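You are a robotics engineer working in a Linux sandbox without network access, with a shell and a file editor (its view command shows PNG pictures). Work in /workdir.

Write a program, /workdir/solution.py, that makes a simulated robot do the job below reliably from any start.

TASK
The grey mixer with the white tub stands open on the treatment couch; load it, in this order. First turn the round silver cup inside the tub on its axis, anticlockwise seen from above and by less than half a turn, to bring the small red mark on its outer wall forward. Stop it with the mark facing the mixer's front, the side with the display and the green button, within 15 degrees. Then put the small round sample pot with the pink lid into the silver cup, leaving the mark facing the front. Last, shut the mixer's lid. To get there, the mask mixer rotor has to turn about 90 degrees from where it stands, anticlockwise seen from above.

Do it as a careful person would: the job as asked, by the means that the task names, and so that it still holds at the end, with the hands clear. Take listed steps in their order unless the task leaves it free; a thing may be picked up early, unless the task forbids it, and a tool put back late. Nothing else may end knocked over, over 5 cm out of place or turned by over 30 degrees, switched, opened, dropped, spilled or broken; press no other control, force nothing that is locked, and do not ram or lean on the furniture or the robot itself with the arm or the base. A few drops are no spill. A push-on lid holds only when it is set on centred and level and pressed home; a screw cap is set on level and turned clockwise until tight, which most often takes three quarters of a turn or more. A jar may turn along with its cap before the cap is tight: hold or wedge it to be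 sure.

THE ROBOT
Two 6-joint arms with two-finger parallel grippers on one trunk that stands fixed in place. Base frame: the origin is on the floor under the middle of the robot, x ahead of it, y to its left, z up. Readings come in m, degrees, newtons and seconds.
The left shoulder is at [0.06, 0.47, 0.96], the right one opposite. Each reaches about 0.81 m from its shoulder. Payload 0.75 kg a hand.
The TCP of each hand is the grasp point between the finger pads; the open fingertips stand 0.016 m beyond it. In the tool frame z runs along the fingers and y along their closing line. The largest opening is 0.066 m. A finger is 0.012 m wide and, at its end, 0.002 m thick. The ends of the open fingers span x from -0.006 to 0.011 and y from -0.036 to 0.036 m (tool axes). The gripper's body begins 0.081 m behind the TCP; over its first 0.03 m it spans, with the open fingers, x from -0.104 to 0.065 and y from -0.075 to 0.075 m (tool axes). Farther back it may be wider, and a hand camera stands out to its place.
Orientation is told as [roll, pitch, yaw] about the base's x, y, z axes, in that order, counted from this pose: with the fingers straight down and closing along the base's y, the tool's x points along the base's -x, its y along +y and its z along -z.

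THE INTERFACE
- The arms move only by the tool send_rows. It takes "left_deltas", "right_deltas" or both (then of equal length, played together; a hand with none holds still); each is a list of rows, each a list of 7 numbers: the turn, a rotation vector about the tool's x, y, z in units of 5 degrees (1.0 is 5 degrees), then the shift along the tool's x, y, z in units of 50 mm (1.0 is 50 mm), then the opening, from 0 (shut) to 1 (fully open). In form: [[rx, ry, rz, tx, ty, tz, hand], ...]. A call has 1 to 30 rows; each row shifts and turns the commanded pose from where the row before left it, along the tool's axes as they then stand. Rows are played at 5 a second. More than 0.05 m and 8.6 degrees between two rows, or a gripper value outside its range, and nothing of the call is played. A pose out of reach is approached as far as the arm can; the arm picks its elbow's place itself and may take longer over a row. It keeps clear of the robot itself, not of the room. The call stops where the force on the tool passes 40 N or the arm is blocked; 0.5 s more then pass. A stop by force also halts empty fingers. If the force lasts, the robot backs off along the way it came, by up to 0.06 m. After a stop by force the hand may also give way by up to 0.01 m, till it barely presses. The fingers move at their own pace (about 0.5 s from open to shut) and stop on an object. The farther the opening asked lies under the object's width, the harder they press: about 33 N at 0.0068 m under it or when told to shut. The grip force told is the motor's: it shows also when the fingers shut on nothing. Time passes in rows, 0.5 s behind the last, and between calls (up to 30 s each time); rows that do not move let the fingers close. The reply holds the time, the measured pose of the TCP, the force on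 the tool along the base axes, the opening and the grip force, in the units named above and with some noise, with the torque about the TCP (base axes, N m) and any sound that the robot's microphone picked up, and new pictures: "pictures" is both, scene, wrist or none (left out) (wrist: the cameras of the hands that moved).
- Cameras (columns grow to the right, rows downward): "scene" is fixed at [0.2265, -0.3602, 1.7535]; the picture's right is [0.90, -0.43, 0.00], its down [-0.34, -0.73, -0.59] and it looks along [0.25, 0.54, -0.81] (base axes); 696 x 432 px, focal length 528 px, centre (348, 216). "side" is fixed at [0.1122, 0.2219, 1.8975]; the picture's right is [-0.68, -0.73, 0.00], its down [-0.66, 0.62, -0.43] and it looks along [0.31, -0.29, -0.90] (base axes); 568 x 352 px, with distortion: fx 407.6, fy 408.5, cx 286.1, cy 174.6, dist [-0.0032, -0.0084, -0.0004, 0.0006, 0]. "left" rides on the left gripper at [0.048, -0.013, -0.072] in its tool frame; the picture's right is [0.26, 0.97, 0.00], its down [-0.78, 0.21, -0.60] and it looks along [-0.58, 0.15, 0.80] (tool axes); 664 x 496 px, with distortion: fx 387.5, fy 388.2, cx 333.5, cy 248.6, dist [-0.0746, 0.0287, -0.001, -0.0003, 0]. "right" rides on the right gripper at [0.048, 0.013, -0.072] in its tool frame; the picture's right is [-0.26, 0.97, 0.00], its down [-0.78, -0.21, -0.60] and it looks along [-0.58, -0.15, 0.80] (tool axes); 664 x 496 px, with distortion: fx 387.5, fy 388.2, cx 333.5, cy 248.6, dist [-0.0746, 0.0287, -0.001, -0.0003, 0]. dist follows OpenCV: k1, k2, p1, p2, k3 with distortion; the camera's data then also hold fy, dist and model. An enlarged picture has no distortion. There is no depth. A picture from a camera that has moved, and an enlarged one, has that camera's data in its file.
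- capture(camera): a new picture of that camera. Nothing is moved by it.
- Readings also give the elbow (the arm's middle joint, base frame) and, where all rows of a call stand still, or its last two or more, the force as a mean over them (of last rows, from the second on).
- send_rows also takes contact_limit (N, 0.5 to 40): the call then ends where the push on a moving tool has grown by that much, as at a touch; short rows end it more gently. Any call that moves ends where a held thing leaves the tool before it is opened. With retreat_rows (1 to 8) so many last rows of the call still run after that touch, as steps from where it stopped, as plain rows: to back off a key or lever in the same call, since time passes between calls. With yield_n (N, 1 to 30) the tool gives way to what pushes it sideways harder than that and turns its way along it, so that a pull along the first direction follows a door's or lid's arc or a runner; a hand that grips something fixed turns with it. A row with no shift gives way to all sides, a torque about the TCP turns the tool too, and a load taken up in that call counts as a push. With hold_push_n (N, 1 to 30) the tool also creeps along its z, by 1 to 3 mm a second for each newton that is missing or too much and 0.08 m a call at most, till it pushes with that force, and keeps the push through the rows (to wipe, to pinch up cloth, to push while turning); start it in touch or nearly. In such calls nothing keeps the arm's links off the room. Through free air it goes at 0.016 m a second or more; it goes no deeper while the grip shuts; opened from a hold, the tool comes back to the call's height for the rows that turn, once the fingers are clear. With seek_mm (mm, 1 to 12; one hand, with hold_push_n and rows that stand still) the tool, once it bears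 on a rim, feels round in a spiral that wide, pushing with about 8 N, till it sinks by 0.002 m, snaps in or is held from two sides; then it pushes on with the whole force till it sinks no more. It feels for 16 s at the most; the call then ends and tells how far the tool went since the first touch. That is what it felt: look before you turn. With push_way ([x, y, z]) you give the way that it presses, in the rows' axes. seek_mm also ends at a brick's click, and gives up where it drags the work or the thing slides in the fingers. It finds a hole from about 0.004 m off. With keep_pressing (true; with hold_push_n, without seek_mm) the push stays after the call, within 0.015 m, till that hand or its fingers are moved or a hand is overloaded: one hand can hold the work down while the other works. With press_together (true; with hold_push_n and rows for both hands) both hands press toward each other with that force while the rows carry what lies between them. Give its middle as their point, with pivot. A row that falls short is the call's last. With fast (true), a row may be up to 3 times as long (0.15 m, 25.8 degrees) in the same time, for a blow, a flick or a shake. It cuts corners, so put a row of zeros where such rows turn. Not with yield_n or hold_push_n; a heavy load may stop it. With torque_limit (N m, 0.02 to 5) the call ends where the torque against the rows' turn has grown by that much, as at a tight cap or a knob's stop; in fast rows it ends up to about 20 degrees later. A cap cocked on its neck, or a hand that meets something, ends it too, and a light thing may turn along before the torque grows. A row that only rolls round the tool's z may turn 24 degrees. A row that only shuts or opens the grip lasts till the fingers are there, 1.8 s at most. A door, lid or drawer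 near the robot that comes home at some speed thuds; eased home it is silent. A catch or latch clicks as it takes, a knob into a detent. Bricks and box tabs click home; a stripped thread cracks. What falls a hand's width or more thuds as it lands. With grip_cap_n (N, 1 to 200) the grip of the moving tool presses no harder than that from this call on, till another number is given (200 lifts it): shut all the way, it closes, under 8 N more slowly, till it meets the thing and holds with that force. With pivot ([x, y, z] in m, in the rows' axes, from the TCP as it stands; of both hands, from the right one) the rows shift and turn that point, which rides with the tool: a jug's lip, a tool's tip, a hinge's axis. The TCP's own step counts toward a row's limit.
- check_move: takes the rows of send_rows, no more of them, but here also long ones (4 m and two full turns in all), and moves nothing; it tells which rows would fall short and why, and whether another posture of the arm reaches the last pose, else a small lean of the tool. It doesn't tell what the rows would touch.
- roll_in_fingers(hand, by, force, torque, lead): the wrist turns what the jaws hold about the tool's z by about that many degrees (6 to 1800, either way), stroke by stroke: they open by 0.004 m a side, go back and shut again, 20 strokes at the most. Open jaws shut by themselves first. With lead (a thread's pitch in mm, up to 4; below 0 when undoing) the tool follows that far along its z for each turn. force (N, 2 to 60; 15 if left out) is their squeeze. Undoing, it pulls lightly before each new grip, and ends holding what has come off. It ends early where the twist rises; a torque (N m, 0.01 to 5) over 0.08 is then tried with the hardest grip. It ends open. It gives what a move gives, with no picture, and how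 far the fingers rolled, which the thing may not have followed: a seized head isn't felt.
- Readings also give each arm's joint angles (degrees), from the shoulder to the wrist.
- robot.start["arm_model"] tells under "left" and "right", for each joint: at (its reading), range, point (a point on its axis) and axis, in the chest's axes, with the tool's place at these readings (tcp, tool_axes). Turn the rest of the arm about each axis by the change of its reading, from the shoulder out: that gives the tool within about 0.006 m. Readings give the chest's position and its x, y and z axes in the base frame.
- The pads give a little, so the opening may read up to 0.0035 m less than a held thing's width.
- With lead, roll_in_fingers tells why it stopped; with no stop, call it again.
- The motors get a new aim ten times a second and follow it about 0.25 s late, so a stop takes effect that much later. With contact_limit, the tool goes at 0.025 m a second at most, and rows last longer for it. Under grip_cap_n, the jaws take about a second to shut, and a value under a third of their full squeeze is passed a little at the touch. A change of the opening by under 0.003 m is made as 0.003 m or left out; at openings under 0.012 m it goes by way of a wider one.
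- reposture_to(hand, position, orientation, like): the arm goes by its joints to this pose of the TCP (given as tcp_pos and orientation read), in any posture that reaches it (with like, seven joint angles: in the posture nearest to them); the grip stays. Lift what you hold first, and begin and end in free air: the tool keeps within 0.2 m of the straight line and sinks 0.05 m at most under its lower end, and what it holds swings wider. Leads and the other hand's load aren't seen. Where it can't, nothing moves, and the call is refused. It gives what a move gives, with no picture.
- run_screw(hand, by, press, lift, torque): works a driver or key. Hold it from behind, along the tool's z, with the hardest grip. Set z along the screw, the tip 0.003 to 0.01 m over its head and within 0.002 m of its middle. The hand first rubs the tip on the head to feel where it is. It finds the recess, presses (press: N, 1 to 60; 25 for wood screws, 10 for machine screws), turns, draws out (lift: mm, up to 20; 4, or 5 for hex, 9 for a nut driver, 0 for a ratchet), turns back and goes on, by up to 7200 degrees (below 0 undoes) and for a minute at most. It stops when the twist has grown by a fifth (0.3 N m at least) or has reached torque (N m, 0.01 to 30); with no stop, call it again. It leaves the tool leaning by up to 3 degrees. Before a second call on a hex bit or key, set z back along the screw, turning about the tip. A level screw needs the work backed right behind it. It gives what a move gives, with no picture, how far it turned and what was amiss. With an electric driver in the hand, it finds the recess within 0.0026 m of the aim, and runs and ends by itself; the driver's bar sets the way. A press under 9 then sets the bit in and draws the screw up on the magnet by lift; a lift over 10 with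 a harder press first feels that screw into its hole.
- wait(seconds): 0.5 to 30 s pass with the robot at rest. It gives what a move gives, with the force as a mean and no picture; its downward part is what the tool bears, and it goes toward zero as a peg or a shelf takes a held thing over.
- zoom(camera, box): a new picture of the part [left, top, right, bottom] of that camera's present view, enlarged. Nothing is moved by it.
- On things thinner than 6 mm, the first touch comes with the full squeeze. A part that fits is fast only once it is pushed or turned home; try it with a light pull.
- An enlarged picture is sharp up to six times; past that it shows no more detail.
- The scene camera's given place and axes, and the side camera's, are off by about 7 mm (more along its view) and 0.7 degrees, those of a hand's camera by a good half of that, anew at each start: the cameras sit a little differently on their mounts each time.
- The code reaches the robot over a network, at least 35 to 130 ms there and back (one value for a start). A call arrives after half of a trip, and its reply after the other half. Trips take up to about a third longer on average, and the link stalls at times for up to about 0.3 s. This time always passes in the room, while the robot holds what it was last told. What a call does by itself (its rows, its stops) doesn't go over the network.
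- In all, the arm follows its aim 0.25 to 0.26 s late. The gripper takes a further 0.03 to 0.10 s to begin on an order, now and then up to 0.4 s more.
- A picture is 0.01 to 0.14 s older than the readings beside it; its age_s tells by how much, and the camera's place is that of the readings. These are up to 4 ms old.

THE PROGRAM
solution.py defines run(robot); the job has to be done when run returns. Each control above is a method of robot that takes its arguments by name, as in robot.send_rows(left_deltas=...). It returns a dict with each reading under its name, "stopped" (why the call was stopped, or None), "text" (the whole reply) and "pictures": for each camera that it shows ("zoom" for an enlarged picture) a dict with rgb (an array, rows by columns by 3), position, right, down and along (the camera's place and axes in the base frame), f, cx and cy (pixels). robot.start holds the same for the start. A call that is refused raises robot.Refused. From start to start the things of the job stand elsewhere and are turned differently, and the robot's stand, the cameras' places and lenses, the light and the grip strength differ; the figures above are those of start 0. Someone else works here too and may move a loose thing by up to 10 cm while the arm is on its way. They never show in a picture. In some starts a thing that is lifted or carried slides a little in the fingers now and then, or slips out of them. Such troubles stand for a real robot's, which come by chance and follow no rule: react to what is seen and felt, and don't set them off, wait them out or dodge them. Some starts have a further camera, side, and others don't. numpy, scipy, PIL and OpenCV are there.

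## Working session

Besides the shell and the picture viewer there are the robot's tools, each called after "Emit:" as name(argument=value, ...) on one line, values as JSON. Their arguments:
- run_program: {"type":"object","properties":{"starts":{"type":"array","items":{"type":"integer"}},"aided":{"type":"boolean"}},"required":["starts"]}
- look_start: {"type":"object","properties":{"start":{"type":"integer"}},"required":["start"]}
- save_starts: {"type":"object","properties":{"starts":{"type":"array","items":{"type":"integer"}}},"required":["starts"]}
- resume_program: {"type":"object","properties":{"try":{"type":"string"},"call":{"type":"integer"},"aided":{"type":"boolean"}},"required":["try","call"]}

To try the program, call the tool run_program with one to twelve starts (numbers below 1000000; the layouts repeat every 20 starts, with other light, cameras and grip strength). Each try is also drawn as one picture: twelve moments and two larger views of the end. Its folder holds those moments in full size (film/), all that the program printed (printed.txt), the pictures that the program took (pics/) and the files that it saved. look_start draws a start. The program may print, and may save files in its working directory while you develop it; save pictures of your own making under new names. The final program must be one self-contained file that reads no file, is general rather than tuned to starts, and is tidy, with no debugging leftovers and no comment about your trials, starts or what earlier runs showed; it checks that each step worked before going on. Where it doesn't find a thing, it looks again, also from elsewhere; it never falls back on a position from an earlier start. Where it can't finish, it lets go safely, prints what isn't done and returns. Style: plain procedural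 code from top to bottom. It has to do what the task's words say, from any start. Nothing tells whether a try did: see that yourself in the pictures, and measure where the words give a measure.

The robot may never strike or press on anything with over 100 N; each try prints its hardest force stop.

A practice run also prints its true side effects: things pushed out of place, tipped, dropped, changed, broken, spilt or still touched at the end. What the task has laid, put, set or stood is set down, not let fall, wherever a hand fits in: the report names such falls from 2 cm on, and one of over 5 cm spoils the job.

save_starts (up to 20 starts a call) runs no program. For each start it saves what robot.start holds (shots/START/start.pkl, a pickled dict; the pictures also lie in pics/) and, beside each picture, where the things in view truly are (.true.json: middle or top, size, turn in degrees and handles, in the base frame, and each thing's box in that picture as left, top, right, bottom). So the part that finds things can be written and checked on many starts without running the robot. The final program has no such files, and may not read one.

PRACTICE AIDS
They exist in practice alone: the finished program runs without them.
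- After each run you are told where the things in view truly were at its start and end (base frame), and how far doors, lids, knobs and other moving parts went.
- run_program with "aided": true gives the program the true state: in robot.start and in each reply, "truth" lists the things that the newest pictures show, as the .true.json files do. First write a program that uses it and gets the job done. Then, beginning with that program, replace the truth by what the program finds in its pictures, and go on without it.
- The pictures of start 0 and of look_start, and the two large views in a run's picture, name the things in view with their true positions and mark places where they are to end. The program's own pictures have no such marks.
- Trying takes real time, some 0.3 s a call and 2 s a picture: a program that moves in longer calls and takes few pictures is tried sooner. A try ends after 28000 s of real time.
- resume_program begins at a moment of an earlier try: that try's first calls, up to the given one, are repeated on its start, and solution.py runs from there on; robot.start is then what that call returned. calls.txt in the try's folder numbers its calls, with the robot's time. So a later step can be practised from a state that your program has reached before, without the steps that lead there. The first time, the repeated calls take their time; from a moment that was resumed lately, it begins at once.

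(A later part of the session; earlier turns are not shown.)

Emit:
run_program(starts=[350,351,352,353,354,355,356,357,358,359])

```text
start 350: the program ran to its end; ended at 172 s after 72 calls; force stops 0; side effects: none; picture: runs/027_start350/film.png
truly, at the start (base frame, m): mask mixer rotor middle [0.347, 0.276, 0.813], turned to 180.0 degrees (shut 0.0, open 360.0); sample pot of cream middle [0.267, 0.376, 0.749], turned -112.0 degrees; mask mixer rotor cup top [0.347, 0.276, 0.802], turned 135.0 degrees; mask mixer lid middle [0.402, 0.331, 0.98], turned to 85.0 degrees (shut 0.0, open 100.0)
truly, at the end (base frame, m): mask mixer rotor middle [0.347, 0.276, 0.813], turned to 270.9 degrees (shut 0.0, open 360.0); sample pot of cream middle [0.355, 0.274, 0.812], turned -39.0 degrees; mask mixer rotor cup top [0.347, 0.276, 0.802], turned -134.0 degrees; mask mixer lid middle [0.345, 0.274, 0.898], turned to -0.0 degrees (shut 0.0, open 100.0)
truly, parts that move: mask mixer rotor turns from 0 (shut) to 360 (open) degrees: 180 at the start, 180 to 270.9 on the way, 270.9 at the end; mask mixer lid turns from 0 (shut) to 100 (open) degrees: 85 at the start, -0 to 85 on the way, -0 at the end; mask mixer start button slides from 0 (shut) to 3 (open) mm: -0 at the start, -0 to -0 on the way, -0 at the end
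Done.

start 351: the program ran to its end; ended at 218 s after 104 calls; force stops 0; side effects: none; picture: runs/027_start351/film.png
truly, at the start (base frame, m): mask mixer rotor middle [0.44, -0.1, 0.813], turned to 180.0 degrees (shut 0.0, open 360.0); sample pot of cream middle [0.372, 0.014, 0.749], turned 10.0 degrees; mask mixer rotor cup top [0.44, -0.1, 0.802], turned 90.0 degrees; mask mixer lid middle [0.518, -0.1, 0.98], turned to 85.0 degrees (shut 0.0, open 100.0); mask mixer start button middle [0.314, -0.148, 0.785], slid to -0.0 (shut 0.0, open 0.003); mask mixer middle [0.413, -0.1, 0.815], turned -90.0 degrees
truly, at the end (base frame, m): mask mixer rotor middle [0.44, -0.1, 0.813], turned to 273.7 degrees (shut 0.0, open 360.0); sample pot of cream middle [0.442, -0.102, 0.812], turned -159.0 degrees; mask mixer rotor cup top [0.44, -0.1, 0.802], turned -176.0 degrees; mask mixer lid middle [0.438, -0.1, 0.898], turned to -0.0 degrees (shut 0.0, open 100.0)
truly, parts that move: mask mixer rotor turns from 0 (shut) to 360 (open) degrees: 180 at the start, 180 to 273.7 on the way, 273.7 at the end; mask mixer lid turns from 0 (shut) to 100 (open) degrees: 85 at the start, -0 to 85 on the way, -0 at the end; mask mixer start button slides from 0 (shut) to 3 (open) mm: -0 at the start, -0 to -0 on the way, -0 at the end
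Done.

start 352: the program ran to its end; ended at 192 s after 90 calls; force stops 0; side effects: none; picture: runs/027_start352/film.png
truly, at the start (base frame, m): mask mixer rotor middle [0.49, -0.05, 0.813], turned to 180.0 degrees (shut 0.0, open 360.0); sample pot of cream middle [0.56, 0.211, 0.749], turned -63.0 degrees; mask mixer rotor cup top [0.49, -0.05, 0.802], turned 90.0 degrees; mask mixer lid middle [0.568, -0.05, 0.98], turned to 85.0 degrees (shut 0.0, open 100.0)
truly, at the end (base frame, m): mask mixer rotor middle [0.49, -0.05, 0.813], turned to 271.8 degrees (shut 0.0, open 360.0); sample pot of cream middle [0.491, -0.06, 0.812], turned -31.0 degrees; mask mixer rotor cup top [0.49, -0.05, 0.802], turned -178.0 degrees; mask mixer lid middle [0.488, -0.05, 0.898], turned to -0.0 degrees (shut 0.0, open 100.0)
truly, parts that move: mask mixer rotor turns from 0 (shut) to 360 (open) degrees: 180 at the start, 180 to 272.5 on the way, 271.8 at the end; mask mixer lid turns from 0 (shut) to 100 (open) degrees: 85 at the start, -0 to 85 on the way, -0 at the end; mask mixer start button slides from 0 (shut) to 3 (open) mm: -0 at the start, -0 to -0 on the way, -0 at the end
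Done.

start 353: the program ran to its end; ended at 192 s after 85 calls; force stops 0; side effects: none; picture: runs/027_start353/film.png
truly, at the start (base frame, m): mask mixer rotor middle [0.44, -0.05, 0.813], turned to 180.0 degrees (shut 0.0, open 360.0); sample pot of cream middle [0.523, 0.227, 0.749], turned -3.0 degrees; mask mixer rotor cup top [0.44, -0.05, 0.802], turned 90.0 degrees; mask mixer lid middle [0.518, -0.05, 0.98], turned to 85.0 degrees (shut 0.0, open 100.0); mask mixer start button middle [0.314, -0.098, 0.785], slid to -0.0 (shut 0.0, open 0.003); mask mixer middle [0.412, -0.05, 0.815], turned -90.0 degrees
truly, at the end (base frame, m): mask mixer rotor middle [0.44, -0.05, 0.813], turned to 277.9 degrees (shut 0.0, open 360.0); sample pot of cream middle [0.448, -0.06, 0.812], turned 76.0 degrees; mask mixer rotor cup top [0.44, -0.05, 0.802], turned -172.0 degrees; mask mixer lid middle [0.438, -0.05, 0.898], turned to -0.0 degrees (shut 0.0, open 100.0)
truly, parts that move: mask mixer rotor turns from 0 (shut) to 360 (open) degrees: 180 at the start, 180 to 277.9 on the way, 277.9 at the end; mask mixer lid turns from 0 (shut) to 100 (open) degrees: 85 at the start, -0 to 85 on the way, -0 at the end; mask mixer start button slides from 0 (shut) to 3 (open) mm: -0 at the start, -0 to -0 on the way, -0 at the end
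Done.

start 354: the program ran to its end; ended at 236 s after 108 calls; force stops 0; side effects: none; picture: runs/027_start354/film.png
truly, at the start (base frame, m): mask mixer rotor middle [0.49, -0.15, 0.813], turned to 180.0 degrees (shut 0.0, open 360.0); sample pot of cream middle [0.48, 0.13, 0.749], turned 61.0 degrees; mask mixer rotor cup top [0.49, -0.15, 0.802], turned 90.0 degrees; mask mixer lid middle [0.568, -0.15, 0.98], turned to 85.0 degrees (shut 0.0, open 100.0); mask mixer start button middle [0.364, -0.198, 0.785], slid to -0.0 (shut 0.0, open 0.003); mask mixer middle [0.462, -0.15, 0.815], turned -90.0 degrees
truly, at the end (base frame, m): mask mixer rotor middle [0.49, -0.15, 0.813], turned to 266.3 degrees (shut 0.0, open 360.0); sample pot of cream middle [0.497, -0.156, 0.812], turned 148.0 degrees; mask mixer rotor cup top [0.49, -0.15, 0.802], turned 176.0 degrees; mask mixer lid middle [0.488, -0.15, 0.898], turned to -0.0 degrees (shut 0.0, open 100.0)
truly, parts that move: mask mixer rotor turns from 0 (shut) to 360 (open) degrees: 180 at the start, 179.2 to 268.5 on the way, 266.3 at the end; mask mixer lid turns from 0 (shut) to 100 (open) degrees: 85 at the start, -0 to 85 on the way, -0 at the end; mask mixer start button slides from 0 (shut) to 3 (open) mm: -0 at the start, -0 to -0 on the way, -0 at the end
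Done.

start 355: the program ran to its end; ended at 244 s after 123 calls; force stops 0; side effects: none; picture: runs/027_start355/film.png
truly, at the start (base frame, m): mask mixer rotor middle [0.44, -0.1, 0.813], turned to 180.0 degrees (shut 0.0, open 360.0); sample pot of cream middle [0.498, 0.156, 0.749], turned -120.0 degrees; mask mixer rotor cup top [0.44, -0.1, 0.802], turned 90.0 degrees; mask mixer lid middle [0.518, -0.1, 0.98], turned to 85.0 degrees (shut 0.0, open 100.0); mask mixer start button middle [0.314, -0.148, 0.785], slid to -0.0 (shut 0.0, open 0.003); mask mixer middle [0.412, -0.1, 0.815], turned -90.0 degrees
truly, at the end (base frame, m): mask mixer rotor middle [0.44, -0.1, 0.813], turned to 270.9 degrees (shut 0.0, open 360.0); sample pot of cream middle [0.441, -0.101, 0.812], turned -179.0 degrees; mask mixer rotor cup top [0.44, -0.1, 0.802], turned -179.0 degrees; mask mixer lid middle [0.438, -0.1, 0.898], turned to -0.0 degrees (shut 0.0, open 100.0)
truly, parts that move: mask mixer rotor turns from 0 (shut) to 360 (open) degrees: 180 at the start, 180 to 281.8 on the way, 270.9 at the end; mask mixer lid turns from 0 (shut) to 100 (open) degrees: 85 at the start, -0 to 85 on the way, -0 at the end; mask mixer start button slides from 0 (shut) to 3 (open) mm: -0 at the start, -0 to -0 on the way, -0 at the end
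Done.

start 356: the program ran to its end; ended at 225 s after 108 calls; force stops 0; side effects: none; picture: runs/027_start356/film.png
truly, at the start (base frame, m): mask mixer rotor middle [0.44, -0.1, 0.813], turned to 180.0 degrees (shut 0.0, open 360.0); sample pot of cream middle [0.497, 0.047, 0.749], turned -139.0 degrees; mask mixer rotor cup top [0.44, -0.1, 0.802], turned 90.0 degrees; mask mixer lid middle [0.518, -0.1, 0.98], turned to 85.0 degrees (shut 0.0, open 100.0); mask mixer start button middle [0.314, -0.148, 0.785], slid to -0.0 (shut 0.0, open 0.003); mask mixer middle [0.412, -0.1, 0.815], turned -90.0 degrees
truly, at the end (base frame, m): mask mixer rotor middle [0.44, -0.1, 0.813], turned to 270.6 degrees (shut 0.0, open 360.0); sample pot of cream middle [0.445, -0.103, 0.812], turned 69.0 degrees; mask mixer rotor cup top [0.44, -0.1, 0.802], turned -179.0 degrees; mask mixer lid middle [0.438, -0.1, 0.898], turned to -0.0 degrees (shut 0.0, open 100.0)
truly, parts that move: mask mixer rotor turns from 0 (shut) to 360 (open) degrees: 180 at the start, 180 to 270.6 on the way, 270.6 at the end; mask mixer lid turns from 0 (shut) to 100 (open) degrees: 85 at the start, -0 to 85 on the way, -0 at the end; mask mixer start button slides from 0 (shut) to 3 (open) mm: -0 at the start, -0 to -0 on the way, -0 at the end
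Done.

start 357: the program ran to its end; ended at 173 s after 82 calls; force stops 0; side effects: none; picture: runs/027_start357/film.png
truly, at the start (base frame, m): mask mixer rotor middle [0.44, -0.05, 0.813], turned to 180.0 degrees (shut 0.0, open 360.0); sample pot of cream middle [0.416, 0.128, 0.749], turned -35.0 degrees; mask mixer rotor cup top [0.44, -0.05, 0.802], turned 90.0 degrees; mask mixer lid middle [0.518, -0.05, 0.98], turned to 85.0 degrees (shut 0.0, open 100.0)
truly, at the end (base frame, m): mask mixer rotor middle [0.44, -0.05, 0.813], turned to 273.7 degrees (shut 0.0, open 360.0); sample pot of cream middle [0.443, -0.056, 0.812], turned 44.0 degrees; mask mixer rotor cup top [0.44, -0.05, 0.802], turned -176.0 degrees; mask mixer lid middle [0.438, -0.05, 0.898], turned to -0.0 degrees (shut 0.0, open 100.0)
truly, parts that move: mask mixer rotor turns from 0 (shut) to 360 (open) degrees: 180 at the start, 180 to 274.7 on the way, 273.7 at the end; mask mixer lid turns from 0 (shut) to 100 (open) degrees: 85 at the start, -0 to 85 on the way, -0 at the end; mask mixer start button slides from 0 (shut) to 3 (open) mm: -0 at the start, -0 to -0 on the way, -0 at the end
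Done.

start 358: the program ran to its end; ended at 181 s after 79 calls; force stops 0; side effects: none; picture: runs/027_start358/film.png
truly, at the start (base frame, m): mask mixer rotor middle [0.44, -0.05, 0.813], turned to 180.0 degrees (shut 0.0, open 360.0); sample pot of cream middle [0.505, 0.114, 0.749], turned -57.0 degrees; mask mixer rotor cup top [0.44, -0.05, 0.802], turned 90.0 degrees; mask mixer lid middle [0.518, -0.05, 0.98], turned to 85.0 degrees (shut 0.0, open 100.0); mask mixer start button middle [0.314, -0.098, 0.785], slid to -0.0 (shut 0.0, open 0.003); mask mixer middle [0.413, -0.05, 0.815], turned -90.0 degrees
truly, at the end (base frame, m): mask mixer rotor middle [0.44, -0.05, 0.813], turned to 269.5 degrees (shut 0.0, open 360.0); sample pot of cream middle [0.449, -0.057, 0.812], turned 7.0 degrees; mask mixer rotor cup top [0.44, -0.05, 0.802], turned 180.0 degrees; mask mixer lid middle [0.438, -0.05, 0.898], turned to -0.0 degrees (shut 0.0, open 100.0)
truly, parts that move: mask mixer rotor turns from 0 (shut) to 360 (open) degrees: 180 at the start, 180 to 269.7 on the way, 269.5 at the end; mask mixer lid turns from 0 (shut) to 100 (open) degrees: 85 at the start, -0 to 85 on the way, -0 at the end; mask mixer start button slides from 0 (shut) to 3 (open) mm: -0 at the start, -0 to -0 on the way, -0 at the end
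Done.

start 359: the program ran to its end; ended at 180 s after 86 calls; force stops 0; side effects: none; picture: runs/027_start359/film.png
truly, at the start (base frame, m): mask mixer rotor middle [0.39, -0.15, 0.813], turned to 180.0 degrees (shut 0.0, open 360.0); sample pot of cream middle [0.303, 0.002, 0.749], turned 7.0 degrees; mask mixer rotor cup top [0.39, -0.15, 0.802], turned 90.0 degrees; mask mixer lid middle [0.468, -0.15, 0.98], turned to 85.0 degrees (shut 0.0, open 100.0); mask mixer start button middle [0.264, -0.198, 0.785], slid to -0.0 (shut 0.0, open 0.003); mask mixer middle [0.362, -0.15, 0.815], turned -90.0 degrees
truly, at the end (base frame, m): mask mixer rotor middle [0.39, -0.15, 0.813], turned to 268.7 degrees (shut 0.0, open 360.0); sample pot of cream middle [0.396, -0.153, 0.812], turned 37.0 degrees; mask mixer rotor cup top [0.39, -0.15, 0.802], turned 179.0 degrees; mask mixer lid middle [0.388, -0.15, 0.898], turned to -0.0 degrees (shut 0.0, open 100.0)
truly, parts that move: mask mixer rotor turns from 0 (shut) to 360 (open) degrees: 180 at the start, 180 to 268.8 on the way, 268.7 at the end; mask mixer lid turns from 0 (shut) to 100 (open) degrees: 85 at the start, -0 to 85 on the way, -0 at the end; mask mixer start button slides from 0 (shut) to 3 (open) mm: -0 at the start, -0 to -0 on the way, -0 at the end
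Done.
```

```bash
cd /workdir && md5sum solution.py && for d in runs/026_start* runs/027_start*; do echo "== $d"; cat $d/printed.txt | head -20; done; echo; grep -il "thud\|slip\|left the tool" runs/026_start*/* runs/027_start*/* 2>/dev/null | head -30; ls runs/027_start355
```

```text
580a8128cd5600d63b0a224f3efb88a8  solution.py
== runs/026_start340
Done.
== runs/026_start341
Done.
== runs/026_start342
Done.
== runs/026_start343
Done.
== runs/026_start344
Done.
== runs/026_start345
Done.
== runs/026_start346
Done.
== runs/026_start347
Done.
== runs/026_start348
Done.
== runs/026_start349
Done.
== runs/027_start350
Done.
== runs/027_start351
Done.
== runs/027_start352
Done.
== runs/027_start353
Done.
== runs/027_start354
Done.
== runs/027_start355
Done.
== runs/027_start356
Done.
== runs/027_start357
Done.
== runs/027_start358
Done.
== runs/027_start359
Done.

runs/026_start340/solution.py
runs/026_start341/solution.py
runs/026_start342/solution.py
runs/026_start343/solution.py
runs/026_start344/solution.py
runs/026_start345/solution.py
runs/026_start346/solution.py
runs/026_start347/solution.py
runs/026_start348/solution.py
runs/026_start349/solution.py
runs/027_start350/solution.py
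runs/027_start351/solution.py
runs/027_start352/solution.py
runs/027_start353/solution.py
runs/027_start354/solution.py
runs/027_start355/solution.py
runs/027_start356/solution.py
runs/027_start357/solution.py
runs/027_start358/solution.py
runs/027_start359/solution.py
calls.txt
film
film.png
pics
printed.txt
solution.py
```

View /workdir/runs/027_start353/film.png

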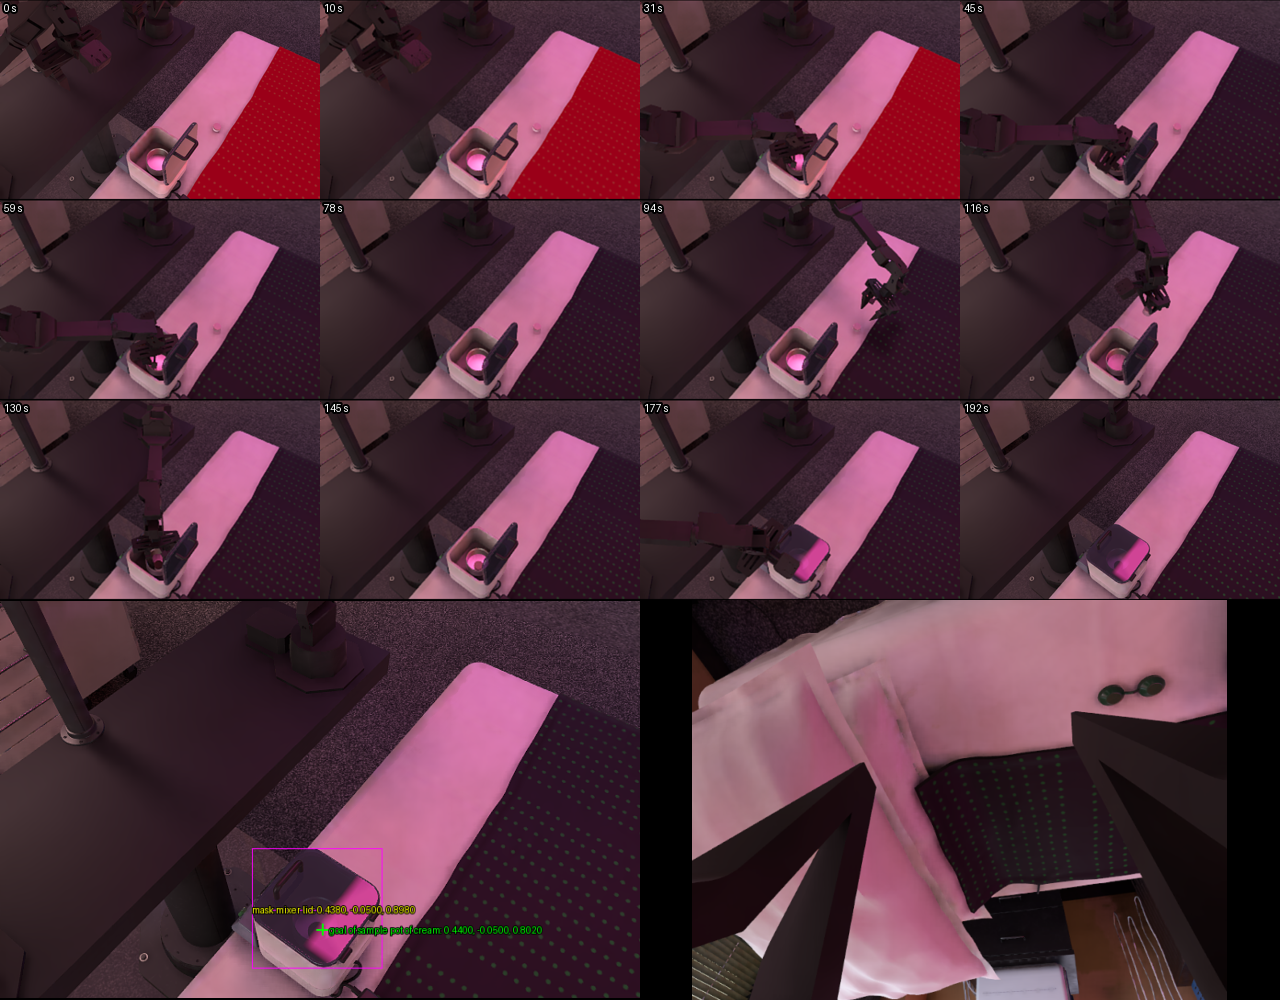

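View /workdir/runs/027_start355/film.png

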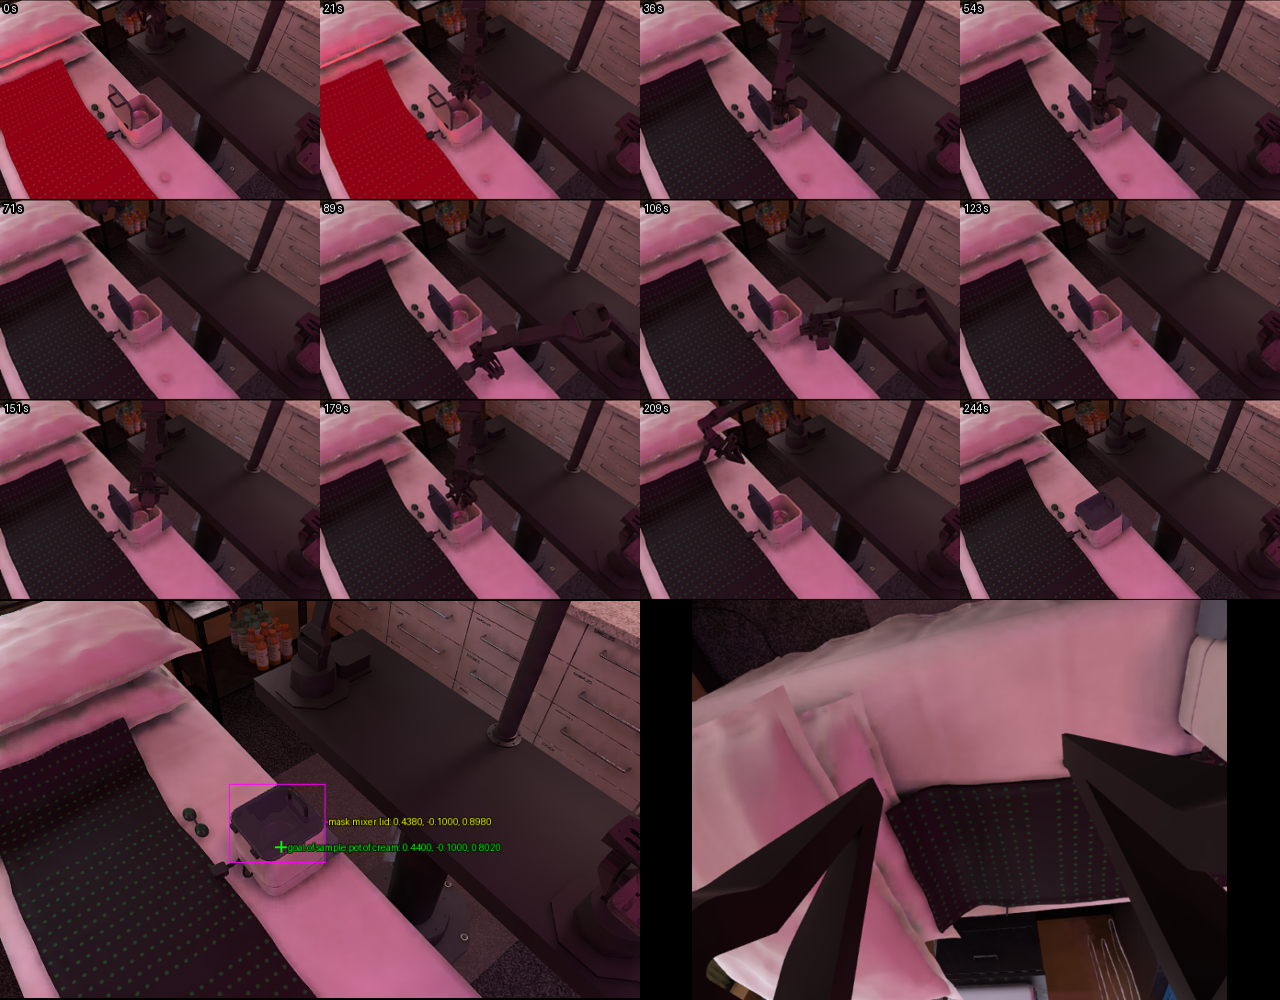

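```bash
cd /workdir && sed -n 1,12p runs/027_start355/calls.txt | cut -c1-220; echo ...; tail -25 runs/027_start355/calls.txt | cut -c1-220; echo; grep -ih "stop\|sound\|thud\|click\|refus" runs/026_start*/calls.txt runs/027_start*/calls.txt | cut -c1-200 | head -20; cmp solution.py runs/027_start359/solution.py && cmp solution.py runs/026_start340/solution.py && echo same; grep -n "#" solution.py | grep -i "start \|trial\|run \|debug" | head
```

```text
1 0.5 s capture
2 0.6 s capture
3 11.5 s send_rows
4 11.5 s capture
5 12.5 s zoom
6 21.0 s send_rows
7 23.4 s send_rows
8 24.3 s send_rows
9 25.3 s send_rows
10 25.3 s capture
11 27.0 s send_rows
12 28.1 s send_rows
...
99 182.3 s capture
100 184.1 s send_rows
101 185.1 s send_rows
102 185.8 s send_rows
103 192.0 s send_rows
104 193.3 s send_rows
105 195.1 s send_rows
106 196.6 s send_rows
107 197.8 s send_rows
108 200.4 s send_rows
109 200.4 s capture
110 201.4 s zoom
111 209.4 s send_rows
112 210.8 s send_rows
113 211.5 s send_rows
114 212.9 s send_rows
115 213.6 s send_rows
116 214.6 s send_rows
117 221.1 s send_rows
118 227.3 s send_rows
119 228.5 s send_rows
120 230.1 s send_rows
121 232.7 s send_rows
122 232.7 s capture
123 244.2 s send_rows

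same
```

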